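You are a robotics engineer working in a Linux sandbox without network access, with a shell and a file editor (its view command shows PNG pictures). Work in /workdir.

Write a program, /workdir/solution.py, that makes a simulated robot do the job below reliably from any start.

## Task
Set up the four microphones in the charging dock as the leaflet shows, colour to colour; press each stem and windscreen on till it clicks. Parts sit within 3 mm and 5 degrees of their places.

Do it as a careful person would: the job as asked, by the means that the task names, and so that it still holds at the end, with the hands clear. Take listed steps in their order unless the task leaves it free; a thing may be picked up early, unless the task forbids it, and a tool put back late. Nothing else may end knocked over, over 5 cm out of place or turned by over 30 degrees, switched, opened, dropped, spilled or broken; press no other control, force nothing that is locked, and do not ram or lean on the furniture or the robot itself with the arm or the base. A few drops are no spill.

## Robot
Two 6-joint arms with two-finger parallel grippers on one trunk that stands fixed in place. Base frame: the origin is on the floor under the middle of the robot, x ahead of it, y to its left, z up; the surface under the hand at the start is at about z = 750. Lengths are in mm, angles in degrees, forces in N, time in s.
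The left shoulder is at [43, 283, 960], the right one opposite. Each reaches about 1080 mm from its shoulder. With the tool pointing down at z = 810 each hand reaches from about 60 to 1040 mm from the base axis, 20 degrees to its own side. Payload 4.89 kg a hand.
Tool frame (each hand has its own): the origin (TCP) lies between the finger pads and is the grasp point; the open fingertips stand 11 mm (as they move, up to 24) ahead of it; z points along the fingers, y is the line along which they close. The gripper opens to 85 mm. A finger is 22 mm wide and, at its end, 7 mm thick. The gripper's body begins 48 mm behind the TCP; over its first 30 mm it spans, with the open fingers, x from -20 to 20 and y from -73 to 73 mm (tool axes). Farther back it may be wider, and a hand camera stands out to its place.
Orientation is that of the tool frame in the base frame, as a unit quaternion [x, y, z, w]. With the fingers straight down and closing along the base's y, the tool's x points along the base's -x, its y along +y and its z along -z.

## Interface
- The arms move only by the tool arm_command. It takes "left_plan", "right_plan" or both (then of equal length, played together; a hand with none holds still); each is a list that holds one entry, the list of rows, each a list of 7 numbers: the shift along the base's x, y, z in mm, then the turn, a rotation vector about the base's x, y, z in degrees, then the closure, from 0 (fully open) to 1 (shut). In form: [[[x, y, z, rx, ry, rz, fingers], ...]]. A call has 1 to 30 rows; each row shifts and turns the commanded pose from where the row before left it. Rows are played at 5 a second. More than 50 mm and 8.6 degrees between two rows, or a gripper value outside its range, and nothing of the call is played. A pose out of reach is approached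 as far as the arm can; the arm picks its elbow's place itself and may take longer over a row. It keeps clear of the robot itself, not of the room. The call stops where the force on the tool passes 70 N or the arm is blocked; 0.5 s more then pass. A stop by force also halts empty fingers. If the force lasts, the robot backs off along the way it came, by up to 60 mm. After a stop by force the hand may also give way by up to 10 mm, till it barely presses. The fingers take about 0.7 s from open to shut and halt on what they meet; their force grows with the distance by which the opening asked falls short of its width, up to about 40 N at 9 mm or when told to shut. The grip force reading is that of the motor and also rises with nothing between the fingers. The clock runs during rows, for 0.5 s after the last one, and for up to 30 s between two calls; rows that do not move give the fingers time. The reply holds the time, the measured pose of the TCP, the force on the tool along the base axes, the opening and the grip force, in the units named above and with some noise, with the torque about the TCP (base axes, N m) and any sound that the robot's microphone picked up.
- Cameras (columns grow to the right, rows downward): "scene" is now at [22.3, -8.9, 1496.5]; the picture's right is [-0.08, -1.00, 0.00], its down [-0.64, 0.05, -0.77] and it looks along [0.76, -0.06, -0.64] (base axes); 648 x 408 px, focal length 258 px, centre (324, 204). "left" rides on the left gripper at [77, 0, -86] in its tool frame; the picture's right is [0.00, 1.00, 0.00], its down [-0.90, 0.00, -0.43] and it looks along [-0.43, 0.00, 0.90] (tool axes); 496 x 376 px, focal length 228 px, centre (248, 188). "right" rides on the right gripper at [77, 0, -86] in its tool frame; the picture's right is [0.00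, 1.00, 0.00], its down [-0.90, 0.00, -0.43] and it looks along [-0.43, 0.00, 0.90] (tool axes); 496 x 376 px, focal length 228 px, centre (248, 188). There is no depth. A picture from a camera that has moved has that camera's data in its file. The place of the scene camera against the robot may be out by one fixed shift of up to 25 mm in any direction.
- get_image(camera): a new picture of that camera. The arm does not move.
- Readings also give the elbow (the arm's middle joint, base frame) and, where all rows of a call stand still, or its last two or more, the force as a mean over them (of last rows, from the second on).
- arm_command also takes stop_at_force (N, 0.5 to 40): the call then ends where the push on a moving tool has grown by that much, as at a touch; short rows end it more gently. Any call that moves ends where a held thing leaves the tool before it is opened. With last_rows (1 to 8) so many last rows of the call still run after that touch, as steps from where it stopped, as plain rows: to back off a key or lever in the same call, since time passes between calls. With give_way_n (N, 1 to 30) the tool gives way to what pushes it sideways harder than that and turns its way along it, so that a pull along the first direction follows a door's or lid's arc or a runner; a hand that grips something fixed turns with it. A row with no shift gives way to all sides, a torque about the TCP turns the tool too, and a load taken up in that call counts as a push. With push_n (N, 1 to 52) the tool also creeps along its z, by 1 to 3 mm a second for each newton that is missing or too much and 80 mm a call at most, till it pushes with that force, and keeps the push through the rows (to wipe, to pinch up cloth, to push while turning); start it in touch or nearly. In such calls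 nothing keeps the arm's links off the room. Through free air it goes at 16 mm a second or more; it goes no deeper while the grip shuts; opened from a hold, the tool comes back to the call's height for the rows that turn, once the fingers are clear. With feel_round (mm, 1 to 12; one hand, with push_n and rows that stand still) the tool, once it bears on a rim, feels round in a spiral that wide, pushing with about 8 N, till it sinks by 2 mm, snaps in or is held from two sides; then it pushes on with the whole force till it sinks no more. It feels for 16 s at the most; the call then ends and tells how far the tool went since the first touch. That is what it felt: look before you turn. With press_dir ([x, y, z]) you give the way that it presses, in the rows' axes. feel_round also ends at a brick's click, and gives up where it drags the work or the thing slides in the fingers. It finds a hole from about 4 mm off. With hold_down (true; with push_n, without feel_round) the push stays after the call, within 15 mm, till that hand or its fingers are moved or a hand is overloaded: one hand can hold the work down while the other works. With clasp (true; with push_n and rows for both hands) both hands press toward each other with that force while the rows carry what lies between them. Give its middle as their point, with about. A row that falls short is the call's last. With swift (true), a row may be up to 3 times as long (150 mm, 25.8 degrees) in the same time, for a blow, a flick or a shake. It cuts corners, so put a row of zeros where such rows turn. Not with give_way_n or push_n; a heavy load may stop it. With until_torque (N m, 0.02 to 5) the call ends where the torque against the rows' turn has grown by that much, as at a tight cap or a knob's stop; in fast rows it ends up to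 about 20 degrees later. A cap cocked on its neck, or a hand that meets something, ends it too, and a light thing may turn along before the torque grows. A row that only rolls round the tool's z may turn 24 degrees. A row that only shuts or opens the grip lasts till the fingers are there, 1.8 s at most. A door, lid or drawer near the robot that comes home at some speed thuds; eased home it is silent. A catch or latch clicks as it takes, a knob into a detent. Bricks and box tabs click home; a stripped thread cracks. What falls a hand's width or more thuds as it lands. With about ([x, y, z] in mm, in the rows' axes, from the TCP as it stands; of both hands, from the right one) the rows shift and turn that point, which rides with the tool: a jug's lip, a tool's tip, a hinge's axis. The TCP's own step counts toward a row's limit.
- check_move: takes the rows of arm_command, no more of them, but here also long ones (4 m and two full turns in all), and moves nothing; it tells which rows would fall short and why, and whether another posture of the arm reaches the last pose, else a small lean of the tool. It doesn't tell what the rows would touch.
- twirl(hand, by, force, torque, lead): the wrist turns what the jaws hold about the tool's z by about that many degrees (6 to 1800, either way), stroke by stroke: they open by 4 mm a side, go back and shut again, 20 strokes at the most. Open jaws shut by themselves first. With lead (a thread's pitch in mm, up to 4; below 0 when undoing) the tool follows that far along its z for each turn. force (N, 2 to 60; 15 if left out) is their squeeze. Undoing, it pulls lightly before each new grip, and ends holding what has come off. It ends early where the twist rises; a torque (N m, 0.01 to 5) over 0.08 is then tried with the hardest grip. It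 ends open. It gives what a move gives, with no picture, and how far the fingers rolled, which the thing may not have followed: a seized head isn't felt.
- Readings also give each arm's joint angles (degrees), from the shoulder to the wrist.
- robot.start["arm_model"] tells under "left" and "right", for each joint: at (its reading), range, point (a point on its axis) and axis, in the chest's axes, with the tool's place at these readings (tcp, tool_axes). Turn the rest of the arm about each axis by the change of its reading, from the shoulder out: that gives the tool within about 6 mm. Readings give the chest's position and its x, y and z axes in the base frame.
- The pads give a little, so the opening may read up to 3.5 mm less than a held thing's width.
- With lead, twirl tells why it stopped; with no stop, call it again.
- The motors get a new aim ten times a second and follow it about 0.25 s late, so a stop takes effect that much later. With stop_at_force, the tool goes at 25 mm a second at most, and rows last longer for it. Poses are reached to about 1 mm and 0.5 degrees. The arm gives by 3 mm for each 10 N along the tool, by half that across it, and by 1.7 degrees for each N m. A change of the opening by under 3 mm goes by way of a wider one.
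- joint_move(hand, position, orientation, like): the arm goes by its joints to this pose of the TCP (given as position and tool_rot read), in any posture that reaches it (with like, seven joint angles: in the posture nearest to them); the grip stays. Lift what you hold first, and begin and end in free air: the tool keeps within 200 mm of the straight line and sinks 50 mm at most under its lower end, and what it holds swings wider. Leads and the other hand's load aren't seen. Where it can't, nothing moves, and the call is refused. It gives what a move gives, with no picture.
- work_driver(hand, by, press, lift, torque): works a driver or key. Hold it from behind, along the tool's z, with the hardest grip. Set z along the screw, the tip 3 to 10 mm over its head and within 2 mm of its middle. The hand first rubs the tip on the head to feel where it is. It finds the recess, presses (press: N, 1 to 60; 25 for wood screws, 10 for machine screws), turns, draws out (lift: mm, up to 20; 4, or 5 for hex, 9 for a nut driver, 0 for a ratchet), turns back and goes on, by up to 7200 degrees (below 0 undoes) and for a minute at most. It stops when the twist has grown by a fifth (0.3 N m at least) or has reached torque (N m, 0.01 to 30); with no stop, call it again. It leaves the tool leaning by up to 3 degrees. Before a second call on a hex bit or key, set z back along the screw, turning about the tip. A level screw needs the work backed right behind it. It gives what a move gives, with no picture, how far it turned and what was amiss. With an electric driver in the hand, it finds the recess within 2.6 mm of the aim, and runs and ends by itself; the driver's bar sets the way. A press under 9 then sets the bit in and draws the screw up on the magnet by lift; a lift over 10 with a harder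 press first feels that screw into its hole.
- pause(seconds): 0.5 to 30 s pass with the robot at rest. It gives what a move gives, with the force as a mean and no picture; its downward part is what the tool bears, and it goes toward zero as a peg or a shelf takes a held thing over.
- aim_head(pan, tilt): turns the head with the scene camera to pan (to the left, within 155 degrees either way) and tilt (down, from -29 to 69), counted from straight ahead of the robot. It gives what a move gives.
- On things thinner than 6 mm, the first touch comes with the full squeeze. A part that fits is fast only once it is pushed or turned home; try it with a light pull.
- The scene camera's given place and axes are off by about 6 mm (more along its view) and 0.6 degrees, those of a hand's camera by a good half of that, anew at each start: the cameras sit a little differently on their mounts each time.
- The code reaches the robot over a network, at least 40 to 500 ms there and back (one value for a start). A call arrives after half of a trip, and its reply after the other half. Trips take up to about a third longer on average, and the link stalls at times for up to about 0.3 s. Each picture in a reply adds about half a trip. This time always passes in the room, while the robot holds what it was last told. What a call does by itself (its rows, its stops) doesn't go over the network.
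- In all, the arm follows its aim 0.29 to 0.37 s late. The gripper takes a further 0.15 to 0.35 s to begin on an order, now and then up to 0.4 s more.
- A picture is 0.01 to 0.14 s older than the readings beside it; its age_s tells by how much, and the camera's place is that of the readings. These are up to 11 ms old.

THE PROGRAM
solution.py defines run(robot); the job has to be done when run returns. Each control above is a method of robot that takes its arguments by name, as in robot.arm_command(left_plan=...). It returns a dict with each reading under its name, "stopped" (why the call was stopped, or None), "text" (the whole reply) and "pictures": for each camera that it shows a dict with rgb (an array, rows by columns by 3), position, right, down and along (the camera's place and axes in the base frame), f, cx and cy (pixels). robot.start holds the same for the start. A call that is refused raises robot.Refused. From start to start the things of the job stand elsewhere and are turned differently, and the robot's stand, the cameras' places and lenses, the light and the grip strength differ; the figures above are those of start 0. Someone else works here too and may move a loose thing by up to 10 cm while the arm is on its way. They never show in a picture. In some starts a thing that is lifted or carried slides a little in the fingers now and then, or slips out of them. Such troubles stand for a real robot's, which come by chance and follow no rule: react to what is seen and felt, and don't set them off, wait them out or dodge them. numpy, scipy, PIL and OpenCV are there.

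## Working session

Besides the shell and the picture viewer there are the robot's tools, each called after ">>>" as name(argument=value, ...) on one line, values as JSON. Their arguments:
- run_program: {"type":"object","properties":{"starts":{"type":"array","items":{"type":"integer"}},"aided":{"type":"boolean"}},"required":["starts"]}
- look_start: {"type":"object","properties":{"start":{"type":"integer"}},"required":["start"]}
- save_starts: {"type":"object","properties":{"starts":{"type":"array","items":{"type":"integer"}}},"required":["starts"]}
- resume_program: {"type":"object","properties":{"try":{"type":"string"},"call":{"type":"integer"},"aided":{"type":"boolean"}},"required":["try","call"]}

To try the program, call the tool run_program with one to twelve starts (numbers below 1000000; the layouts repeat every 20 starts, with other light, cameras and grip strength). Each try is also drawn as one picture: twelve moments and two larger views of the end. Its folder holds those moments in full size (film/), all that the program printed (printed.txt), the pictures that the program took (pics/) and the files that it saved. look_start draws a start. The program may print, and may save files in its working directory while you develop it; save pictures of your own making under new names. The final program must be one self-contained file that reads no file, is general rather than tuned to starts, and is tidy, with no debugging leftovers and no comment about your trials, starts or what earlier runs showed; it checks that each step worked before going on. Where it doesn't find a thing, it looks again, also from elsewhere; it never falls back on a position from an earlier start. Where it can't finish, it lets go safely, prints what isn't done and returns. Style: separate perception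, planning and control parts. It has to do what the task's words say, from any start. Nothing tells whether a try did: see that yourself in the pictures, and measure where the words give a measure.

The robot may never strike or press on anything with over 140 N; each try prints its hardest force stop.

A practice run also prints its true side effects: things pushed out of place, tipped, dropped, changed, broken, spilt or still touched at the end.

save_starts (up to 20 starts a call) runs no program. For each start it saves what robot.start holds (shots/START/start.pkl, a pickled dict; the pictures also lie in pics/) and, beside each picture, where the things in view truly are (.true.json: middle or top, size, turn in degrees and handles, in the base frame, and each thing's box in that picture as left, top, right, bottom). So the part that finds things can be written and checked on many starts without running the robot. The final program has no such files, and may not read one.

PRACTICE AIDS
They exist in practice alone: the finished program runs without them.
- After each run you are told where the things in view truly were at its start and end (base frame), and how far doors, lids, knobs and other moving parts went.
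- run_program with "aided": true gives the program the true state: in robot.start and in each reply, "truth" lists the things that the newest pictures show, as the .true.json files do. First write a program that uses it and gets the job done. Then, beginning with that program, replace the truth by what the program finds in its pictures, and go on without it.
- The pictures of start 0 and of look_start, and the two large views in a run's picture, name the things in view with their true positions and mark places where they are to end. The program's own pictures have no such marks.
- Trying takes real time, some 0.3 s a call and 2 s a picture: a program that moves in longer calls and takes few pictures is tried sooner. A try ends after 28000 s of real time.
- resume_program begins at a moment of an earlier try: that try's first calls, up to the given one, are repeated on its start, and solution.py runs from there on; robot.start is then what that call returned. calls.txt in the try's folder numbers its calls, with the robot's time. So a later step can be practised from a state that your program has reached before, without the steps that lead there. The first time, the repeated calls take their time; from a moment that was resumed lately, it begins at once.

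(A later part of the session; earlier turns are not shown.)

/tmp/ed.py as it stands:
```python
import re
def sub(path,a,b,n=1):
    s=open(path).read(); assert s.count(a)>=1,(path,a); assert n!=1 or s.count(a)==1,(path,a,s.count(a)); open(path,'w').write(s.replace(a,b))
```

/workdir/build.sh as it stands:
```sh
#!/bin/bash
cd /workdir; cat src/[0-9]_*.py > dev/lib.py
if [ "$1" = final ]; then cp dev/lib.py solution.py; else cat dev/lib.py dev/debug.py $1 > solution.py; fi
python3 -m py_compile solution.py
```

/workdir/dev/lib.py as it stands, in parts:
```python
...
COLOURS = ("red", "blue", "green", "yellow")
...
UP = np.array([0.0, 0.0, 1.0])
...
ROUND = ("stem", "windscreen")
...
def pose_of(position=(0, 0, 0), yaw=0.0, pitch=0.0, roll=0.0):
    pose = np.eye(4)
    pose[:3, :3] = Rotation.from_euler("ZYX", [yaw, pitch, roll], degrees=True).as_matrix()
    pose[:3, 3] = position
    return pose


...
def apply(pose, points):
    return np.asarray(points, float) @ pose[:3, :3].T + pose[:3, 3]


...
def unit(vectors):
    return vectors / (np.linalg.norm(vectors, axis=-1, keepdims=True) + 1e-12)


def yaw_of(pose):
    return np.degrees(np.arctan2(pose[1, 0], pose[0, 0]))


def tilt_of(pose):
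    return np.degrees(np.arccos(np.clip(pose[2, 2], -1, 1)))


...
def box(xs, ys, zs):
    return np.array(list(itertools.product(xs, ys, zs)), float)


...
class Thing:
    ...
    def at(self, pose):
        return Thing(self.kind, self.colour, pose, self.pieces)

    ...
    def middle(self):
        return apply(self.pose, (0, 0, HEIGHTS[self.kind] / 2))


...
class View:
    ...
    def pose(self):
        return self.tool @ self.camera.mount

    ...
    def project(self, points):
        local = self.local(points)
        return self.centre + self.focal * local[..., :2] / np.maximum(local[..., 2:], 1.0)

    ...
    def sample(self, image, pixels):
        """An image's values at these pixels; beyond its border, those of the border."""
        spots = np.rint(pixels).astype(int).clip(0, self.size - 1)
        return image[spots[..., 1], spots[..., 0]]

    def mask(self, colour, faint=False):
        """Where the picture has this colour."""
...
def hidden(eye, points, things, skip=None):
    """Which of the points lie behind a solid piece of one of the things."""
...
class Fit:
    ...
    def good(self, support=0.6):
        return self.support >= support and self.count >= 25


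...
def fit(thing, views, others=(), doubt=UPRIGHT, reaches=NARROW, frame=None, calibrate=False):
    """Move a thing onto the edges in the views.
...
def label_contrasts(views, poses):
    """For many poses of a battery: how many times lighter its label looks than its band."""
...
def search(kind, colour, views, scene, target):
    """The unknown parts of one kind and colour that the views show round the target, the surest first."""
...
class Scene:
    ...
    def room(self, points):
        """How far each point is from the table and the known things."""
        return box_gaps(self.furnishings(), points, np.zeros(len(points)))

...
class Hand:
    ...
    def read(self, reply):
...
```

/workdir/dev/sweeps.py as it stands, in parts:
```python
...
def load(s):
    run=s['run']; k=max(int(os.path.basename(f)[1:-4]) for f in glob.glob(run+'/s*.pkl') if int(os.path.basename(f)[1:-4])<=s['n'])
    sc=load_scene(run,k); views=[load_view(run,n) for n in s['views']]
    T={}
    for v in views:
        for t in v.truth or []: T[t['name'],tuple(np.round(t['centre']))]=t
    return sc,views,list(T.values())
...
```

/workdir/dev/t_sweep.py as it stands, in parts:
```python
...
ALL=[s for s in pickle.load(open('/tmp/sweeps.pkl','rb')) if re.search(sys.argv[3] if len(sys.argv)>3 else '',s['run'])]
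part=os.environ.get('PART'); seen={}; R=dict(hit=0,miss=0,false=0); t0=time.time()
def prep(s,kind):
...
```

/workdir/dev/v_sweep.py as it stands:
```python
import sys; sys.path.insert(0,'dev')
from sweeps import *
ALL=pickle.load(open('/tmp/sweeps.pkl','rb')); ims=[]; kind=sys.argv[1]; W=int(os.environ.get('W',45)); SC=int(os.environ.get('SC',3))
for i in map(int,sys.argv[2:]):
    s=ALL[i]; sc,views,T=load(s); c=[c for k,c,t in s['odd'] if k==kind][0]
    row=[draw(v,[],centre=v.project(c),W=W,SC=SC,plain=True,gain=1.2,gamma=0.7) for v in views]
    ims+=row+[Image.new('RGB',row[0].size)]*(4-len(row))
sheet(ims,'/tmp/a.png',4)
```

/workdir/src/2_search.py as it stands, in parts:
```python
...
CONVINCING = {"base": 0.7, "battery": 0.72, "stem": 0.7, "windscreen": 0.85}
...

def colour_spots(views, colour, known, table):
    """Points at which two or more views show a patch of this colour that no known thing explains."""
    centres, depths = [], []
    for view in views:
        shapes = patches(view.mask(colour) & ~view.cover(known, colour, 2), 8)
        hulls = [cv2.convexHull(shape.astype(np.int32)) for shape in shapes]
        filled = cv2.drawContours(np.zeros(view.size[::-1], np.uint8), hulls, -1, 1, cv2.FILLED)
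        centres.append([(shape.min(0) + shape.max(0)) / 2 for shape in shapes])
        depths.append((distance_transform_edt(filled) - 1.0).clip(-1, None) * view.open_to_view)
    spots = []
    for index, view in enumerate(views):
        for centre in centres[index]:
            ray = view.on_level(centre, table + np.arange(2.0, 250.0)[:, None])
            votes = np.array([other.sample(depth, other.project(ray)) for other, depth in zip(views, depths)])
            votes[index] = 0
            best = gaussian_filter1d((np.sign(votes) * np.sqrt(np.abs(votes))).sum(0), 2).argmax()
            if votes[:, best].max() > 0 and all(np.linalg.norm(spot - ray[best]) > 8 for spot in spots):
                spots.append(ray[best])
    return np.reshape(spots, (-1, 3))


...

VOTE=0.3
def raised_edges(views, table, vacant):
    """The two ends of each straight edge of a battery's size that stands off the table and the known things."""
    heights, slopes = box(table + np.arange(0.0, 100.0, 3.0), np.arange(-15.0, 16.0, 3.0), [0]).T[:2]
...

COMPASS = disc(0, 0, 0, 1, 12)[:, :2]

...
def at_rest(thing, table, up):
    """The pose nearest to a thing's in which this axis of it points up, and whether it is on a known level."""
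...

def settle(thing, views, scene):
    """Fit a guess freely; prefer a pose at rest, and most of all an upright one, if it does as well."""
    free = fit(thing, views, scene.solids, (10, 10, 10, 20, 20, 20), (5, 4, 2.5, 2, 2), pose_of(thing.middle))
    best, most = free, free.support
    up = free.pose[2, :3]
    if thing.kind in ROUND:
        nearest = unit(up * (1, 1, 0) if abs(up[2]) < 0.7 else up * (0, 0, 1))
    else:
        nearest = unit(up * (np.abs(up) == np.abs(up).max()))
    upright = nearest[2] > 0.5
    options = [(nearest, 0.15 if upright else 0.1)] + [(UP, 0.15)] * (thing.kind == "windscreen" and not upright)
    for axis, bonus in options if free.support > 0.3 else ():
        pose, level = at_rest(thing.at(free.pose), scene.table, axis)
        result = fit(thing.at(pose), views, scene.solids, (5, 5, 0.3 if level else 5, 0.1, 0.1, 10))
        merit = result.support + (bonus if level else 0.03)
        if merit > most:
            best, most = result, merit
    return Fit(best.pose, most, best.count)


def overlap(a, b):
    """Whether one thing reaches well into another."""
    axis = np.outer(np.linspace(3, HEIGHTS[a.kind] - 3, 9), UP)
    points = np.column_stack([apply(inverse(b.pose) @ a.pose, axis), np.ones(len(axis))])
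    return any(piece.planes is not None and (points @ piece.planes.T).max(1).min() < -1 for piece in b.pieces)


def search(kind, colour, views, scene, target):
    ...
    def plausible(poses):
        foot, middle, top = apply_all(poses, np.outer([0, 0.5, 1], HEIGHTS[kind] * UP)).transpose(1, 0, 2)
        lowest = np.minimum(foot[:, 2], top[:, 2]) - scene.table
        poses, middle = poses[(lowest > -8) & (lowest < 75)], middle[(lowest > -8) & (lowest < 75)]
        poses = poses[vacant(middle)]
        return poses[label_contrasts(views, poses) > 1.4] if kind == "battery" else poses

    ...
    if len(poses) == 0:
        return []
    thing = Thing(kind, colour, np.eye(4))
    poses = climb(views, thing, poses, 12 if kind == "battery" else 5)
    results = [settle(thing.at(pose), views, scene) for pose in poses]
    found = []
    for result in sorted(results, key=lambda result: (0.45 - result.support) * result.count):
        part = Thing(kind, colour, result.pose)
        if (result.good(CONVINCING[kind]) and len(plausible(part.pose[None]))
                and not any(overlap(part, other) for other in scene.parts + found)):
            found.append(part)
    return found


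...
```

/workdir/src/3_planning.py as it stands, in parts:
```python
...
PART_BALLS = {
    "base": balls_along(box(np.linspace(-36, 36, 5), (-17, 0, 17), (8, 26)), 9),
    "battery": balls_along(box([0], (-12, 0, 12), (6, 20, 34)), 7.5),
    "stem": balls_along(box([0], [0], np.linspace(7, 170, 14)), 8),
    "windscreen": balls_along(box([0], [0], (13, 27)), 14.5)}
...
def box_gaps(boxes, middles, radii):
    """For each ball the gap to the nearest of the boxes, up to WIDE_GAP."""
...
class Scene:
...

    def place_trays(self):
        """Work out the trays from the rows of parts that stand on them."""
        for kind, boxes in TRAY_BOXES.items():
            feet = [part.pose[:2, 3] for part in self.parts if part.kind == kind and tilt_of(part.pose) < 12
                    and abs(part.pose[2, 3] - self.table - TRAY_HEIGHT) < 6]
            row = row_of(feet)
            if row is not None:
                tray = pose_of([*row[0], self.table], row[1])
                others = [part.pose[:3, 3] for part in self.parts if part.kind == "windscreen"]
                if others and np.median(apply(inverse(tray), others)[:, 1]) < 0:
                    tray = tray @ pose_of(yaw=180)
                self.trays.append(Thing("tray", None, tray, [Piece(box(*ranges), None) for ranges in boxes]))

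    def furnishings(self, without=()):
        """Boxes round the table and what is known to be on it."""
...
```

```bash
cd /workdir && export OMP_NUM_THREADS=1 OPENBLAS_NUM_THREADS=1 && cat > dev/f_sweep.py <<'E'
import sys; sys.argv=[sys.argv[0],'battery','1','']; sys.path.insert(0,'dev')
from t_sweep import *
SUR=pickle.load(open('/tmp/surveys.pkl','rb')); C=sum((pickle.load(open(f'/tmp/cand{p}.pkl','rb')) for p in(0,1)),[])
ACROSS=np.linspace(-13,13,6)
PANELS=[(box([7*s],ACROSS,zs),(s,0,0)) for s in(-1,1) for zs in((33,37),(12,15,18,26))]+[(box((-3.5,3.5),[18*s],np.linspace(10,36,6)),(0,s,0)) for s in(-1,1)]+[(box((-3.5,3.5),ACROSS,[20+20.2*s]),(0,0,s)) for s in(-1,1)]
def feats(views,p,sc):
    dev=[];col=[];con=[]
    for v in views:
        eye=v.pose[:3,3]; med={}
        anyc=sum(v.mask(c) for c in COLOURS)>0
        for k,(pts,n) in enumerate(PANELS):
            P=apply(p.pose,pts)
            if unit(eye-P.mean(0))@p.pose[:3,:3]@n<0.3: continue
            px=v.project(P); px=px[v.sample(v.open_to_view,px)&~hidden(eye,P,sc.solids)]
            if len(px)<4: continue
            g=np.log(v.sample(v.cues['light'],px).clip(0)+8); med[k]=np.median(g); dev+=list(np.abs(g-med[k])); col+=list(v.sample(anyc,px))
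        con+=[med[k+1]-med[k] for k in(0,2) if k in med and k+1 in med]
    dev=np.array(dev)
    return len(dev),(dev>0.25).mean() if len(dev) else 1,np.minimum(dev,0.5).mean() if len(dev) else 1,np.mean(col) if col else 1,np.median(con) if con else -9,min(con,default=-9)
R=[];last=None
for i,r,e,parts in sorted(C,key=lambda c:c[0]):
    if i!=last: s=(ALL+SUR)[i]; sc,views,true,O=prep(s,'battery'); sc.parts=[Thing(*q) for q in parts]; last=i
    p=Thing('battery',None,r.pose)
    R.append((i,e,r.support,r.count,sc.room(p.middle[None])[0],*feats(views,p,sc),label_contrasts(views,r.pose[None])[0],tilt_of(r.pose),sc.room(apply(r.pose,box((-7,7),(-18,18),(0,40)))).min()))
R=np.array(R); pickle.dump(R,open('/tmp/R.pkl','wb'))
E
python3 dev/f_sweep.py; python3 - <<'E'
import pickle,numpy as np
np.set_printoptions(suppress=True,linewidth=200,precision=2)
R=pickle.load(open('/tmp/R.pkl','rb')); R=R[R[:,4]>4]
T=R[R[:,1]<4.5]; F=R[R[:,1]>12]; print(len(T),len(F),len(R))
names='i e sup n room npx blem dev col con mincon oldcon tilt corner'.split()
for k in range(2,len(names)): print(names[k],np.percentile(T[:,k],[0,2,10,50,90,98,100]),np.percentile(F[:,k],[0,2,10,50,90,98,100]))
print(names); print(F[(F[:,2]>0.68)&(F[:,6]<0.2)&(F[:,8]<0.2)])
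print(T[(T[:,6]>0.12)|(T[:,8]>0.1)|(T[:,9]<0.4)])
E
```

```text
177 268 455
sup [0.73 0.78 0.82 0.9  1.   1.03 1.07] [0.6  0.6  0.61 0.66 0.77 0.82 0.94]
n [237.  237.  315.8 476.  570.  627.  639. ] [ 30.   115.   161.4  281.5  394.   514.52 617.  ]
room [ 6.6   6.73  6.97 19.86 32.   32.2  32.43] [ 4.12  4.47  5.64 15.56 34.51 39.73 40.  ]
npx [ 60.    72.52  96.   132.   180.   195.   201.  ] [  0.    35.34  60.    99.   179.3  201.32 204.  ]
blem [0.   0.01 0.04 0.09 0.23 0.26 0.29] [0.01 0.03 0.09 0.29 0.48 0.57 1.  ]
dev [0.04 0.05 0.06 0.09 0.13 0.15 0.15] [0.04 0.05 0.09 0.17 0.25 0.29 1.  ]
col [0.   0.   0.   0.   0.01 0.02 0.02] [0.   0.   0.   0.02 0.53 0.77 1.  ]
con [-0.01  0.36  0.55  0.9   1.26  1.53  1.58] [-9.   -9.   -9.    0.6   1.43  2.2   2.66]
mincon [-0.02  0.31  0.45  0.85  1.11  1.53  1.58] [-9.   -9.   -9.    0.46  1.35  2.08  2.66]
oldcon [1.16 2.15 2.56 3.12 3.32 3.32 3.32] [0.37 0.83 1.11 2.   3.32 3.32 3.32]
tilt [  0.     0.01   0.01   0.03 179.23 179.95 179.99] [  0.     0.03  30.61 127.48 179.98 180.   180.  ]
corner [-1.98 -1.5  -0.48  0.21 17.57 17.76 17.86] [-22.99 -15.24  -9.92  -1.7   15.28  20.51  28.26]
['i', 'e', 'sup', 'n', 'room', 'npx', 'blem', 'dev', 'col', 'con', 'mincon', 'oldcon', 'tilt', 'corner']
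[[ 24.   250.58   0.77 183.    14.24  59.     0.15   0.12   0.03   0.33   0.33   1.4  107.48  -0.49]
 [ 46.    31.55   0.72 374.     6.99 163.     0.2    0.14   0.03   0.68  -0.66   2.04  89.98  -0.02]
 [ 51.    12.14   0.79 483.    11.94 192.     0.02   0.06   0.     1.     0.94   3.14 111.99  -2.41]
 [ 51.    12.27   0.78 483.    12.04 192.     0.02   0.06   0.     1.     0.92   3.14 112.14  -2.17]
 [ 53.    14.48   0.68 447.     8.98 168.     0.01   0.05   0.     0.48   0.43   1.75 108.03  -5.14]
 [ 92.   177.35   0.71 269.    13.3   36.     0.03   0.11   0.    -9.    -9.     1.    46.06  -7.19]
 [109.    26.28   0.77 333.    18.11  96.     0.04   0.05   0.     0.17   0.17   1.47 128.31   8.82]
 [111.    22.25   0.94 192.     5.    35.     0.03   0.04   0.    -9.    -9.     1.05  32.15  -1.45]
 [111.    21.08   0.92 180.     4.77  48.     0.08   0.08   0.    -9.    -9.     1.04  30.68  -1.2 ]
 [115.    32.32   0.76 299.    19.81  96.     0.2    0.12   0.     0.36   0.36   1.68 179.99  -0.19]
 [120.    33.23   0.71 342.    18.01  78.     0.12   0.11   0.01  -0.19  -0.19   1.12  88.13   0.59]
 [126.    61.58   0.81 169.    18.09  82.     0.04   0.07   0.01   0.37   0.37   1.52 179.99  -1.91]
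 [145.   251.5    0.71 189.     4.48  60.     0.17   0.12   0.02  -9.    -9.     1.42 124.67  -7.78]
 [146.    60.79   0.81 191.    18.47  77.     0.12   0.11   0.     0.38   0.38   1.6  179.99  -0.64]
 [155.   227.57   0.77 236.     4.95  36.     0.08   0.13   0.    -9.    -9.     1.    49.56  -9.47]
 [155.   278.47   0.69 249.    14.25 122.     0.15   0.13   0.2   -0.16  -0.16   1.53  90.01  -0.85]
 [162.    59.98   0.8  317.    31.97 162.     0.07   0.12   0.01   0.19   0.01   1.35 174.39  16.71]
 [164.    12.95   0.76 417.    34.06 108.     0.18   0.11   0.     0.85   0.85   3.32  17.64  16.01]
 [166.    60.72   0.86 340.    32.1  189.     0.09   0.11   0.     0.48   0.4    1.72 174.99  16.49]
 [168.    60.96   0.8  333.    32.1  184.     0.15   0.12   0.01   0.46   0.19   1.47 175.14  17.38]
 [170.    20.4    0.71 336.    34.59  96.     0.19   0.12   0.     0.06   0.06   1.48  29.16  15.44]
 [170.    61.65   0.78 300.    31.68 160.     0.1    0.13   0.01   0.15  -0.01   1.13 179.97  17.32]
 [172.    62.44   0.84 330.    31.52 172.     0.15   0.14   0.     0.46   0.24   1.66 179.95  17.1 ]
 [174.    59.9    0.74 257.    33.4  108.     0.09   0.1    0.     0.5    0.5    1.52 164.66  16.22]
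 [176.    62.17   0.83 316.    31.83 152.     0.14   0.13   0.01   0.52   0.25   1.38 179.98  17.37]
 [176.    60.76   0.73 253.    33.56 108.     0.17   0.11   0.01   0.46   0.46   1.55 162.81  15.86]
 [178.    60.68   0.76 300.    31.92 156.     0.06   0.11   0.     0.26   0.15   1.37 174.56  16.07]
 [180.    62.06   0.74 356.    31.77 202.     0.04   0.1    0.     0.27   0.19   1.52 175.01  16.49]]
[[ 23.     0.62   0.99 470.    14.6  154.     0.17   0.12   0.01   0.82   0.26   3.19   0.01  -0.53]
 [ 23.     0.61   1.   470.    14.6  154.     0.18   0.12   0.01   0.81   0.26   3.19   0.01  -0.53]
 [ 42.     1.32   0.93 499.     6.97 180.     0.18   0.12   0.     1.14   1.09   3.13  89.99  -0.03]
 [ 42.     1.32   0.93 499.     6.97 180.     0.19   0.12   0.     1.14   1.06   3.13  89.99  -0.03]
 [ 43.     1.33   0.91 509.     7.06 195.     0.19   0.13   0.01   1.15   1.02   3.06  89.97   0.05]
 [ 43.     1.33   0.91 509.     7.06 195.     0.19   0.13   0.01   1.15   1.02   3.06  89.97   0.05]
 [ 45.     1.36   0.92 513.     6.97 195.     0.25   0.15   0.02   1.17   1.02   3.09  89.98  -0.04]
 [ 45.     1.36   0.92 513.     6.97 195.     0.26   0.15   0.02   1.17   1.02   3.09  89.98  -0.04]
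 [ 46.     1.33   0.92 512.     6.95 195.     0.18   0.12   0.02   1.12   1.02   3.04  89.98  -0.06]
 [ 46.     1.33   0.92 512.     6.95 195.     0.18   0.12   0.02   1.12   1.02   3.04  89.98  -0.06]
 [111.     1.5    0.92 403.    11.3  108.     0.15   0.11   0.     0.54   0.54   3.02   0.01  -0.7 ]
 [116.     0.33   0.9  283.    17.58 108.     0.06   0.09   0.    -0.01  -0.02   1.16  89.99  -0.42]
 [138.     2.58   0.79 466.    20.86 156.     0.22   0.13   0.     0.75   0.73   3.32   0.02   0.85]
 [138.     2.64   0.78 466.    20.91 156.     0.23   0.13   0.     0.78   0.73   3.32   0.03   0.9 ]
 [138.     2.64   0.78 466.    20.91 156.     0.23   0.13   0.     0.78   0.73   3.32   0.03   0.9 ]
 [151.     1.37   0.89 566.    19.92 144.     0.12   0.11   0.     0.7    0.5    3.11   0.01  -0.08]
 [151.     1.37   0.89 566.    19.91 144.     0.12   0.11   0.     0.7    0.5    3.11   0.01  -0.09]
 [154.     2.05   0.79 470.    20.41 168.     0.19   0.15   0.     0.66   0.56   3.32   0.02   0.58]
 [154.     2.08   0.79 470.    20.44 168.     0.19   0.15   0.     0.66   0.56   3.32   0.02   0.61]
 [154.     2.05   0.79 470.    20.41 168.     0.19   0.15   0.     0.66   0.56   3.32   0.02   0.58]
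 [162.     1.02   0.94 458.    32.43 162.     0.23   0.15   0.     0.66   0.43   3.1    0.03  17.86]
 [162.     1.27   1.   532.    31.91 144.     0.26   0.14   0.     0.64   0.57   3.15   0.02  17.44]
 [162.     2.04   0.88 526.    32.16 108.     0.19   0.12   0.     0.7    0.7    2.97   0.02  17.7 ]
 [162.     1.02   0.94 458.    32.43 162.     0.23   0.15   0.     0.66   0.43   3.1    0.03  17.86]
 [162.     1.03   0.94 458.    32.42 162.     0.23   0.15   0.     0.66   0.43   3.1    0.03  17.84]
 [162.     1.27   1.   532.    31.91 144.     0.26   0.14   0.     0.64   0.57   3.15   0.02  17.44]
 [162.     1.23   1.   532.    31.95 144.     0.26   0.13   0.     0.64   0.57   3.15   0.02  17.46]
 [164.     1.3    1.02 523.    32.01 144.     0.12   0.1    0.     0.85   0.85   3.31   0.01  17.5 ]
 [164.     1.34   0.93 530.    32.04  96.     0.16   0.1    0.01   0.66   0.66   3.1    0.01  17.57]
 [164.     1.3    1.02 523.    32.   144.     0.12   0.1    0.     0.85   0.85   3.31   0.01  17.5 ]
 [164.     1.3    1.01 523.    32.01 144.     0.12   0.1    0.     0.85   0.85   3.31   0.01  17.5 ]
 [168.     1.22   0.97 477.    31.73 182.     0.14   0.13   0.01   0.9    0.84   2.56   0.03  17.45]
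 [168.     1.22   0.97 477.    31.73 182.     0.14   0.13   0.01   0.9    0.84   2.56   0.03  17.45]
 [168.     1.23   0.97 477.    31.74 182.     0.14   0.13   0.01   0.9    0.84   2.56   0.03  17.46]
 [170.     1.21   0.87 434.    31.89 156.     0.29   0.15   0.01   0.41   0.37   2.35   0.03  17.58]
 [170.     1.47   0.95 491.    31.82 144.     0.19   0.11   0.     0.34   0.31   2.73   0.02  17.45]
 [170.     1.21   0.86 435.    31.9  156.     0.26   0.15   0.02   0.47   0.41   2.31   0.03  17.53]
 [170.     1.21   0.87 434.    31.89 156.     0.29   0.15   0.01   0.41   0.37   2.35   0.03  17.58]
 [170.     1.42   0.89 584.    31.23  96.     0.15   0.1    0.     0.54   0.54   2.76   0.02  16.92]
 [170.     1.47   0.95 491.    31.82 144.     0.19   0.11   0.     0.34   0.31   2.73   0.02  17.45]
 [170.     1.43   0.89 583.    31.24  96.     0.16   0.1    0.     0.54   0.54   2.76   0.02  16.9 ]
 [170.     1.47   0.95 491.    31.83 144.     0.19   0.11   0.     0.34   0.31   2.73   0.02  17.44]
 [170.     1.21   0.87 434.    31.89 156.     0.29   0.15   0.01   0.41   0.37   2.35   0.03  17.58]
 [170.     1.21   0.95 412.    31.34  90.     0.13   0.09   0.     0.53   0.53   3.09   0.01  16.75]
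 [172.     1.73   1.02 527.    31.96 132.     0.16   0.12   0.     0.99   0.97   3.3    0.01  17.65]
 [172.     1.72   1.02 527.    31.96 132.     0.16   0.12   0.     0.99   0.97   3.3    0.01  17.65]
 [172.     1.73   1.02 527.    31.96 132.     0.16   0.12   0.     0.99   0.97   3.3    0.01  17.65]
 [174.     0.44   0.99 436.    31.81 152.     0.14   0.11   0.     0.88   0.79   2.74   0.03  17.32]
 [174.     0.49   1.03 505.    31.76 132.     0.12   0.1    0.     0.86   0.86   2.98   0.03  17.46]
 [174.     1.27   0.96 639.    31.85 108.     0.14   0.1    0.     0.79   0.79   2.86   0.04  17.13]
 [174.     0.48   1.03 505.    31.77 132.     0.12   0.1    0.     0.86   0.86   2.98   0.03  17.46]
 [174.     0.44   0.99 436.    31.81 152.     0.14   0.11   0.     0.88   0.79   2.74   0.03  17.32]
 [178.     1.23   0.86 448.    31.97 158.     0.23   0.15   0.     0.45   0.37   2.79   0.03  17.51]
 [178.     1.04   0.92 507.    32.18 132.     0.19   0.12   0.     0.38   0.35   2.93   0.02  17.59]
 [178.     1.25   0.87 447.    31.99 158.     0.23   0.15   0.     0.44   0.37   2.79   0.03  17.54]
 [178.     1.45   0.85 537.    31.53  96.     0.24   0.12   0.01   0.45   0.45   3.22   0.03  17.21]
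 [178.     1.44   0.85 537.    31.54  96.     0.23   0.12   0.01   0.45   0.45   3.22   0.03  17.22]
 [178.     1.17   0.88 403.    31.58  77.     0.13   0.09   0.     0.56   0.56   3.32   0.01  17.06]
 [180.     1.86   0.89 521.    32.04 201.     0.22   0.14   0.     0.59   0.52   3.2    0.04  17.76]
 [180.     1.86   0.89 521.    32.04 201.     0.22   0.14   0.     0.59   0.52   3.2    0.04  17.76]
 [180.     1.57   0.9  464.    31.86 108.     0.15   0.1    0.     0.7    0.7    3.32   0.01  17.48]
 [180.     1.54   0.96 550.    32.11 168.     0.2    0.13   0.     0.53   0.34   3.15   0.02  17.72]
 [180.     1.72   0.88 549.    31.82 108.     0.13   0.09   0.     0.62   0.62   3.1    0.03  17.2 ]]
```

```bash
cd /workdir && python3 - <<'E'
import pickle,numpy as np
np.set_printoptions(suppress=True,linewidth=200,precision=2)
R=pickle.load(open('/tmp/R.pkl','rb')); R=R[R[:,4]>4]
T=R[R[:,1]<4.5]; F=R[R[:,1]>=4.5]
names='i e sup n room npx blem dev col con mincon oldcon tilt corner'.split(); print(names)
ok=lambda X:(X[:,11]>1.9)&(X[:,2]>0.72)&((X[:,2]-0.5)*X[:,3]>70)
print(F[ok(F)]); print(T[~ok(T)])
E
```

```text
['i', 'e', 'sup', 'n', 'room', 'npx', 'blem', 'dev', 'col', 'con', 'mincon', 'oldcon', 'tilt', 'corner']
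[[ 17.    47.43   0.78 394.    19.96 168.     0.43   0.23   0.     0.57   0.5    2.39 179.99  -0.05]
 [ 22.   154.38   0.76 284.     5.97 168.     0.35   0.2    0.     0.43   0.02   2.   127.58 -12.9 ]
 [ 30.    60.17   0.74 307.     7.01 156.     0.27   0.16   0.26   0.6    0.45   1.94  87.08  -1.74]
 [ 36.   136.97   0.76 269.    20.31 106.     0.39   0.22   0.27   2.54   2.54   3.32 173.01  -1.12]
 [ 42.    48.12   0.72 336.    20.17 155.     0.45   0.24   0.01   1.13   1.09   2.3  179.98   0.16]
 [ 43.    45.27   0.77 376.    22.46 184.     0.43   0.24   0.01   2.19   1.22   3.23 169.09   0.17]
 [ 45.    39.07   0.77 379.    19.38 184.     0.29   0.19   0.01   2.17   2.03   2.66 163.21  -2.44]
 [ 45.    48.04   0.81 356.    20.18 194.     0.32   0.19   0.01   1.12   0.95   3.22 179.99   0.18]
 [ 46.    38.32   0.75 378.    18.66 183.     0.33   0.2    0.01   2.03   1.83   3.32 163.19  -3.88]
 [ 46.    39.16   0.78 381.    19.31 184.     0.33   0.19   0.01   2.07   1.98   3.32 163.62  -2.34]
 [ 46.    44.55   0.77 377.    22.17 184.     0.35   0.22   0.01   2.15   1.05   2.57 168.3   -0.27]
 [ 46.    47.99   0.74 356.    20.17 194.     0.43   0.22   0.01   1.42   0.9    3.2  179.99   0.16]
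 [ 51.     6.25   0.74 490.     9.08 192.     0.07   0.08   0.     0.95   0.92   3.12 102.63  -2.43]
 [ 51.    12.14   0.79 483.    11.94 192.     0.02   0.06   0.     1.     0.94   3.14 111.99  -2.41]
 [ 51.    12.27   0.78 483.    12.04 192.     0.02   0.06   0.     1.     0.92   3.14 112.14  -2.17]
 [123.   106.78   0.73 357.    11.96  84.     0.31   0.19   0.68   1.56   1.56   3.32   0.03  -1.48]
 [162.    14.4    0.77 416.    34.09 108.     0.2    0.12   0.     0.54   0.54   2.07  20.26  15.86]
 [164.    12.95   0.76 417.    34.06 108.     0.18   0.11   0.     0.85   0.85   3.32  17.64  16.01]
 [174.    18.42   0.74 343.    34.12  96.     0.21   0.14   0.     0.98   0.98   3.32  27.2   15.01]]
[[116.     0.33   0.9  283.    17.58 108.     0.06   0.09   0.    -0.01  -0.02   1.16  89.99  -0.42]
 [120.     0.15   0.85 325.    18.52  85.     0.06   0.07   0.02   0.93   0.93   1.71   0.02  -1.47]]
```

```bash
cd /workdir && export OMP_NUM_THREADS=1 OPENBLAS_NUM_THREADS=1 && python3 - <<'E'
import sys; sys.path.insert(0,'dev')
from ed import sub
sub('src/2_search.py','''COMPASS = ''','''def blemish(views, battery, others):
    """How far the faces of a supposed battery are from even shades of grey."""
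    misses = [np.ones(1)]
    for view, (points, normal) in itertools.product(views, BATTERY_FACES):
        eye, points = view.pose[:3, 3], apply(battery.pose, points)
        pixels = view.project(points)
        pixels = pixels[view.sample(view.open_to_view, pixels) & ~hidden(eye, points, others)]
        if len(pixels) >= 4 and unit(eye - points.mean(0)) @ battery.pose[:3, :3] @ normal > 0.3:
            shades = np.log(view.sample(view.rgb, pixels).clip(0) + 8)
            misses.append(np.abs(shades - np.median(shades)).mean(1).clip(0, 0.5))
    return np.concatenate(misses).mean()


COMPASS = ''')
sub('src/2_search.py','''

def colour_spots''','''# Points on each evenly shaded part of it, with the normal there.
ACROSS = np.linspace(-13, 13, 6)
BATTERY_FACES = [face for side in (-1, 1) for face in (
    (box([7 * side], ACROSS, (33, 37)), (side, 0, 0)),
    (box([7 * side], ACROSS, (12, 15, 18, 26)), (side, 0, 0)),
    (box((-3.5, 3.5), [18 * side], ACROSS + 23), (0, side, 0)),
    (box((-3.5, 3.5), ACROSS, [20 + 20 * side]), (0, 0, side)))]


def colour_spots''')
s=open('src/2_search.py').read()
i=s.index('def settle('); j=s.index('def overlap')
s=s[:i]+'''def settle(thing, views, scene):
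    """Fit a guess freely; prefer a pose at rest, and most of all an upright one, if it does as well."""
    free = fit(thing, views, scene.solids, (10, 10, 10, 20, 20, 20), (5, 4, 2.5, 2, 2), pose_of(thing.middle))
    up = free.pose[2, :3]
    if thing.kind in ROUND:
        nearest = unit(up * (1, 1, 0) if abs(up[2]) < 0.7 else up * (0, 0, 1))
    else:
        nearest = unit(up * (np.abs(up) == np.abs(up).max()))
    upright = nearest[2] > 0.5
    options = [(nearest, 0.15 if upright else 0.1)] + [(UP, 0.15)] * (thing.kind == "windscreen" and not upright)
    results = [free]
    for axis, bonus in options if free.support > 0.3 else ():
        pose, level = at_rest(thing.at(free.pose), scene.table, axis)
        result = fit(thing.at(pose), views, scene.solids, (5, 5, 0.3 if level else 5, 0.1, 0.1, 10))
        results.append(Fit(result.pose, result.support + (bonus if level else 0.03), result.count))
    if not scene.may_lean(thing.at(free.pose)):
        free.support -= 0.15
    return max(results, key=lambda result: result.support)


'''+s[j:]
open('src/2_search.py','w').write(s)
sub('src/2_search.py','''        if (result.good(CONVINCING[kind]) and len(plausible(part.pose[None]))
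                and not any(overlap(part, other) for other in scene.parts + found)):
            found.append(part)
''','''        if not (result.good(CONVINCING[kind]) and len(plausible(part.pose[None]))):
            continue
        if kind == "battery" and (result.count < 200 or label_contrasts(views, part.pose[None])[0] < 1.9
                                  or blemish(views, part, scene.solids) > BLEMISH):
            continue
        if not any(overlap(part, other) for other in scene.parts + found):
            found.append(part)
''')
sub('src/2_search.py','VOTE=0.3\n','VOTE=0.3\nBLEMISH=0.19\n')
sub('src/3_planning.py','''    def place_trays(self):''','''    def may_lean(self, part):
        """Whether there is anything but the table next to a part."""
        balls = PART_BALLS[part.kind]
        gaps = box_gaps(self.furnishings()[1:], apply(part.pose, balls[:, :3]), balls[:, 3])
        return not self.surveyed or gaps.min() < 8

    def place_trays(self):''')
E
./build.sh; cat > /tmp/b.py <<'E'
import sys; sys.argv=[sys.argv[0],'battery','1','']; sys.path.insert(0,'dev')
from t_sweep import *
SUR=pickle.load(open('/tmp/surveys.pkl','rb')); C=sum((pickle.load(open(f'/tmp/cand{p}.pkl','rb')) for p in(0,1)),[])
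R=[];last=None
for i,r,e,parts in sorted(C,key=lambda c:c[0]):
    if r.support<0.7 or r.count<200: continue
    if i!=last: s=(ALL+SUR)[i]; sc,views,true,O=prep(s,'battery'); sc.parts=[Thing(*q) for q in parts]; last=i
    p=Thing('battery',None,r.pose)
    if sc.room(p.middle[None])[0]>4 and label_contrasts(views,r.pose[None])[0]>1.9: R.append((e,blemish(views,p,sc.solids)))
R=np.array(R); print(np.sort(R[R[:,0]<4.5,1])[-30:].round(3)); print(np.sort(R[R[:,0]>20,1]).round(3))
E
python3 /tmp/b.py
```

```text
[0.135 0.135 0.135 0.138 0.138 0.14  0.14  0.141 0.144 0.144 0.145 0.146
 0.146 0.146 0.147 0.147 0.147 0.148 0.15  0.15  0.151 0.154 0.156 0.157
 0.157 0.157 0.159 0.162 0.162 0.162]
[0.147 0.147 0.155 0.158 0.178 0.181 0.193 0.2   0.202 0.203 0.204 0.206
 0.214 0.226 0.227 0.231 0.238 0.247 0.251 0.257 0.299 0.307 0.312 0.323
 0.333]
```

```bash
cd /workdir && export OMP_NUM_THREADS=1 OPENBLAS_NUM_THREADS=1 && sed -i 's/^BLEMISH=0.19/BLEMISH=0.18/' src/2_search.py && ./build.sh && (PART=0 python3 dev/t_sweep.py battery 1 > /tmp/o0 &  PART=1 python3 dev/t_sweep.py battery 1 > /tmp/o1; wait); sort -n /tmp/o0 /tmp/o1 | grep -v " ok [^F]*$"; for k in base stem windscreen; do (PART=0 python3 dev/t_sweep.py $k 1 > /tmp/o0 &  PART=1 python3 dev/t_sweep.py $k 1 > /tmp/o1; wait); sort -n /tmp/o0 /tmp/o1; done
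```

```text
{'hit': 13, 'miss': 4, 'false': 0} 93 s
{'hit': 15, 'miss': 6, 'false': 0} 96 s
21 011_start13 256 [866. 105.] MISS [876. 136. 790.] t0
22 011_start13 263 [805. -85.] MISS [876. 136. 790.] t0
70 011_start14 597 [813.   2.] MISS [593.  38. 757.] t90
93 011_start15 259 [846. -85.] MISS [674. -66. 770.] t180
102 011_start15 509 [823.  72.] MISS [671. -64. 770.] t180
119 011_start16 520 [827.  44.] MISS [820. 109. 806.] t0
120 011_start16 527 [806. -84.] MISS [820. 109. 806.] t0
123 011_start16 608 [838. -23.] MISS [821. 109. 806.] t0
133 011_start16 845 [835. 114.] MISS [821. 103. 806.] t0
137 011_start16 881 [975. 287.] MISS [821. 103. 806.] t0
0 010_start11 68 [ 888. -218.] ok t0 e1.4
{'hit': 6, 'miss': 1, 'false': 0} 13 s
{'hit': 6, 'miss': 1, 'false': 1} 14 s
11 010_start9 50 [ 793. -259.] ok t0 e0.6
12 010_start9 65 [ 793. -284.] ok t0 e0.5
15 011_start13 52 [ 769. -196.] ok t0 e0.6
16 011_start13 61 [806. -86.] ok t0 e0.9
47 011_start14 51 [ 806. -245.] ok t16 e0.7
48 011_start14 60 [ 806. -135.] ok t16 e1.1
49 011_start14 136 [808. -52.] MISS [ 819. -151.  813.] t0
50 011_start14 145 [ 807. -135.] ok t0 e0.4
87 011_start15 100 [652. -83.] ok t0 e1.3
88 011_start15 109 [806. -86.] MISS [ 674. -199.  767.] t0 FALSE#0 [ 676. -200.  799.] t180 s0.97 n216
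89 011_start15 121 [ 675. -200.] ok t0 e0.4
90 011_start15 130 [806. -86.] ok t0 e0.8
107 011_start16 85 [807. -48.] ok t0 e0.9
{'hit': 10, 'miss': 0, 'false': 0} 22 s
{'hit': 8, 'miss': 5, 'false': 2} 29 s
1 010_start11 269 [769. 113.] ok t94 e1.9
38 011_start13 428 [ 802. -196.] ok t96 e0.9
39 011_start13 437 [805. -85.] ok t96 e1.1
40 011_start13 489 [803. -49.] MISS [ 821. -130.  812.] t84
42 011_start13 527 [ 822. -129.] ok t90 e2.0
43 011_start13 536 [805. -85.] ok t90 e2.2
44 011_start13 593 [753.   2.] ok t90 e2.5
54 011_start14 278 [ 780. -228.] ok t82 e1.0
55 011_start14 287 [ 807. -135.] ok t82 e1.4
56 011_start14 304 [ 690. -251.] ok t82 e0.9
60 011_start14 397 [805. -26.] MISS [875. -93. 781.] t112 MISS [ 690. -252.  769.] t82 FALSE#0 [ 698. -258.  758.] t90 s0.71 n201
61 011_start14 406 [ 807. -135.] ok t112 e1.4 ok t82 e1.0
79 011_start14 711 [ 694. -254.] ok t82 e0.6
80 011_start14 720 [ 807. -135.] ok t82 e0.8
94 011_start15 299 [ 800. -125.] ok t90 e0.9
95 011_start15 308 [806. -85.] ok t90 e1.4
96 011_start15 328 [ 666. -131.] MISS [ 666. -130.  758.] t90 FALSE#0 [ 665. -125.  758.] t90 s0.83 n514
123 011_start16 608 [838. -23.] ok t21 e0.9
124 011_start16 615 [806. -84.] ok t21 e1.1
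125 011_start16 690 [801.  36.] ok t39 e1.8
126 011_start16 699 [806. -84.] MISS [792.  33. 822.] t39
{'hit': 5, 'miss': 7, 'false': 1} 12 s
{'hit': 6, 'miss': 4, 'false': 0} 9 s
44 011_start13 593 [753.   2.] ok t90 e0.6
45 011_start13 603 [805. -85.] ok t90 e0.8
68 011_start14 528 [733.  16.] ok t73 e1.2
69 011_start14 538 [ 807. -135.] ok t73 e1.1
70 011_start14 597 [813.   2.] ok t90 e0.9
71 011_start14 604 [ 807. -135.] MISS [892. 106. 784.] t90 FALSE#0 [889. 101. 784.] t90 s0.93 n72
98 011_start15 418 [ 773. -150.] ok t0 e0.6
99 011_start15 427 [806. -85.] ok t0 e0.7
100 011_start15 461 [783. -66.] ok t89 e2.1
102 011_start15 509 [823.  72.] ok t0 e1.2
103 011_start15 518 [806. -85.] ok t0 e1.1
104 011_start15 558 [804.  26.] MISS [831.  73. 785.] t161
105 011_start15 567 [806. -85.] ok t161 e1.1
133 011_start16 845 [835. 114.] MISS [834. 153. 788.] t77
134 011_start16 854 [806. -84.] MISS [834. 153. 788.] t77
135 011_start16 863 [806. 156.] MISS [834. 153. 788.] t77
136 011_start16 872 [846. -84.] MISS [834. 153. 788.] t77
137 011_start16 881 [975. 287.] MISS [834. 153. 788.] t77
138 011_start16 888 [605. 196.] MISS [834. 153. 788.] t77
139 011_start16 896 [775. 386.] MISS [834. 153. 788.] t77
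145 011_start16 955 [933. 147.] MISS [834. 153. 788.] t77
147 011_start16 1001 [787. 142.] MISS [834. 153. 788.] t77
```

```bash
cd /workdir && export OMP_NUM_THREADS=1 OPENBLAS_NUM_THREADS=1 && python3 dev/v_sweep.py windscreen 133 135 145 104 71 && cat > /tmp/w.py <<'E'
import sys; I=list(map(int,sys.argv[2:])); K=sys.argv[1]; sys.argv=[sys.argv[0],K,'1','']; sys.path.insert(0,'dev')
from t_sweep import *
_s=lib.settle
def spy(t,*a): r=_s(t,*a); print('    guess',t.middle.round(),round(tilt_of(t.pose)),'->',t.at(r.pose).middle.round(1),round(tilt_of(r.pose)),round(yaw_of(r.pose)),round(r.support,2),r.count,'room',a[1].room(t.at(r.pose).middle[None]).round(1)); return r
lib.settle=spy
for i in I:
    s=ALL[i]; sc,views,true,O=prep(s,K); print(i,O)
    for c in [None] if K=='battery' else [c for c in COLOURS if sc.part(K,c) is None]:
        if c: print('  ',c,colour_spots(views,c,[sc.dock,*sc.parts],sc.table).round().tolist())
        search(K,c,views,sc,s['target'])
E
cp /tmp/w.py dev/w_sweep.py; python3 dev/w_sweep.py windscreen 133 135 145 104 71
```

```text
133 [(array([834., 153., 788.]), 77)]
   blue [[833.0, 153.0, 794.0], [924.0, 160.0, 979.0], [972.0, -42.0, 888.0], [1065.0, -185.0, 822.0], [1033.0, -37.0, 798.0], [1050.0, -49.0, 807.0], [1058.0, -193.0, 799.0], [1076.0, 45.0, 872.0], [1098.0, 85.0, 920.0], [1042.0, -47.0, 811.0], [1012.0, -40.0, 820.0], [989.0, 195.0, 976.0]]
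    guess [835. 152. 793.] 84 -> [834.2 153.  789.7] 81 145 0.8 229 room [18.]
    guess [835. 152. 794.] 74 -> [833.9 151.  789.9] 90 168 0.71 230 room [18.5]
    guess [835. 153. 794.] 116 -> [833.9 153.1 791.3] 95 -31 0.71 229 room [18.8]
    guess [834. 150. 796.] 119 -> [834.3 151.2 789.8] 94 35 0.72 230 room [18.4]
    guess [833. 152. 791.] 97 -> [834.1 151.1 790.1] 91 -8 0.72 230 room [18.8]
135 [(array([834., 153., 788.]), 77)]
   blue [[834.0, 152.0, 794.0], [1058.0, -191.0, 798.0], [1076.0, -198.0, 815.0], [1038.0, -41.0, 792.0], [1048.0, -47.0, 809.0], [1062.0, -198.0, 795.0], [1100.0, -215.0, 818.0], [920.0, 50.0, 939.0], [956.0, 228.0, 977.0]]
    guess [835. 152. 793.] 73 -> [834.3 153.  789.7] 82 128 0.76 217 room [18.]
    guess [834. 152. 794.] 64 -> [834.1 151.8 791.1] 80 -174 0.69 216 room [19.7]
    guess [834. 153. 794.] 104 -> [834.1 153.2 790.3] 88 11 0.76 219 room [18.1]
    guess [834. 152. 794.] 104 -> [834.  151.2 790.3] 92 3 0.68 219 room [18.9]
    guess [834. 154. 797.] 123 -> [834.  153.3 790.5] 90 -14 0.75 219 room [18.2]
145 [(array([834., 153., 788.]), 77)]
   red [[944.0, 147.0, 791.0], [1029.0, 89.0, 800.0], [1051.0, 93.0, 838.0], [1039.0, -14.0, 796.0], [1051.0, -24.0, 813.0], [1077.0, -19.0, 859.0], [1061.0, -173.0, 788.0], [1129.0, -103.0, 931.0], [1099.0, 104.0, 923.0], [1130.0, -163.0, 921.0], [1131.0, -144.0, 926.0], [1130.0, -124.0, 931.0]]
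    guess [945. 147. 791.] 7 -> [943.8 147.9 790.5] 0 -31 1.14 159 room [5.2]
    guess [944. 147. 789.] 168 -> [943.8 147.9 790.5] 0 33 1.14 159 room [5.2]
    guess [944. 145. 794.] 28 -> [943.8 147.9 790.5] 0 122 1.14 159 room [5.2]
    guess [943. 144. 793.] 157 -> [943.8 147.9 790.5] 0 -43 1.14 159 room [5.2]
    guess [943. 148. 790.] 138 -> [943.8 147.9 790.5] 0 46 1.14 159 room [5.2]
   blue [[833.0, 150.0, 789.0], [1049.0, -49.0, 808.0], [1074.0, -203.0, 813.0], [1078.0, -47.0, 854.0], [1099.0, 84.0, 919.0]]
    guess [834. 152. 790.] 80 -> [834.  152.7 789.1] 81 90 0.8 222 room [17.7]
    guess [834. 151. 791.] 83 -> [833.9 150.7 789.5] 91 154 0.69 223 room [18.1]
    guess [835. 152. 790.] 51 -> [834.  152.7 789. ] 80 137 0.79 222 room [17.6]
    guess [834. 150. 790.] 121 -> [833.7 150.5 789.3] 92 32 0.67 223 room [18.]
    guess [835. 152. 789.] 129 -> [834.  152.8 789.3] 90 168 0.73 223 room [17.9]
104 [(array([831.,  73., 785.]), 161)]
   red [[833.0, 71.0, 792.0], [1040.0, 4.0, 797.0], [1052.0, -6.0, 812.0], [1079.0, -4.0, 859.0], [1111.0, -9.0, 925.0], [928.0, 68.0, 924.0], [949.0, 55.0, 906.0], [1050.0, -140.0, 821.0], [1044.0, -144.0, 816.0], [921.0, -26.0, 942.0], [980.0, -11.0, 939.0], [1106.0, 10.0, 935.0]]
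    guess [836.  72. 795.] 26 -> [831.7  71.8 791.8] 22 -154 0.78 162 room [15.5]
    guess [833.  72. 793.] 18 -> [831.7  71.7 791.7] 23 -76 0.78 173 room [15.5]
    guess [831.  73. 793.] 163 -> [831.   72.7 788.4] 158 -59 0.84 173 room [13.9]
    guess [835.  74. 793.] 151 -> [831.   72.8 788.4] 158 -122 0.82 171 room [13.8]
    guess [831.  72. 795.] 40 -> [831.7  71.7 791.6] 23 -43 0.78 173 room [15.5]
71 [(array([892., 106., 784.]), 90)]
   red [[1046.0, -201.0, 802.0], [1049.0, -52.0, 793.0], [1056.0, -64.0, 811.0], [1084.0, -66.0, 857.0], [893.0, 110.0, 783.0], [1037.0, -204.0, 809.0], [1201.0, 12.0, 786.0], [1108.0, -163.0, 929.0]]
    guess [894. 108. 784.] 94 -> [890.4 104.8 783.6] 90 152 0.99 71 room [13.5]
    guess [895. 109. 782.] 77 -> [888.8 101.4 783.6] 90 -27 1.03 71 room [13.5]
    guess [892. 105. 783.] 94 -> [888.7 101.3 783.7] 90 -27 1.03 72 room [13.5]
    guess [895. 107. 784.] 53 -> [897.8 108.5 779.1] 50 180 0.72 61 room [8.9]
    guess [896. 109. 783.] 106 -> [895.  112.7 775.1] 0 29 0.69 50 room [5.]
```

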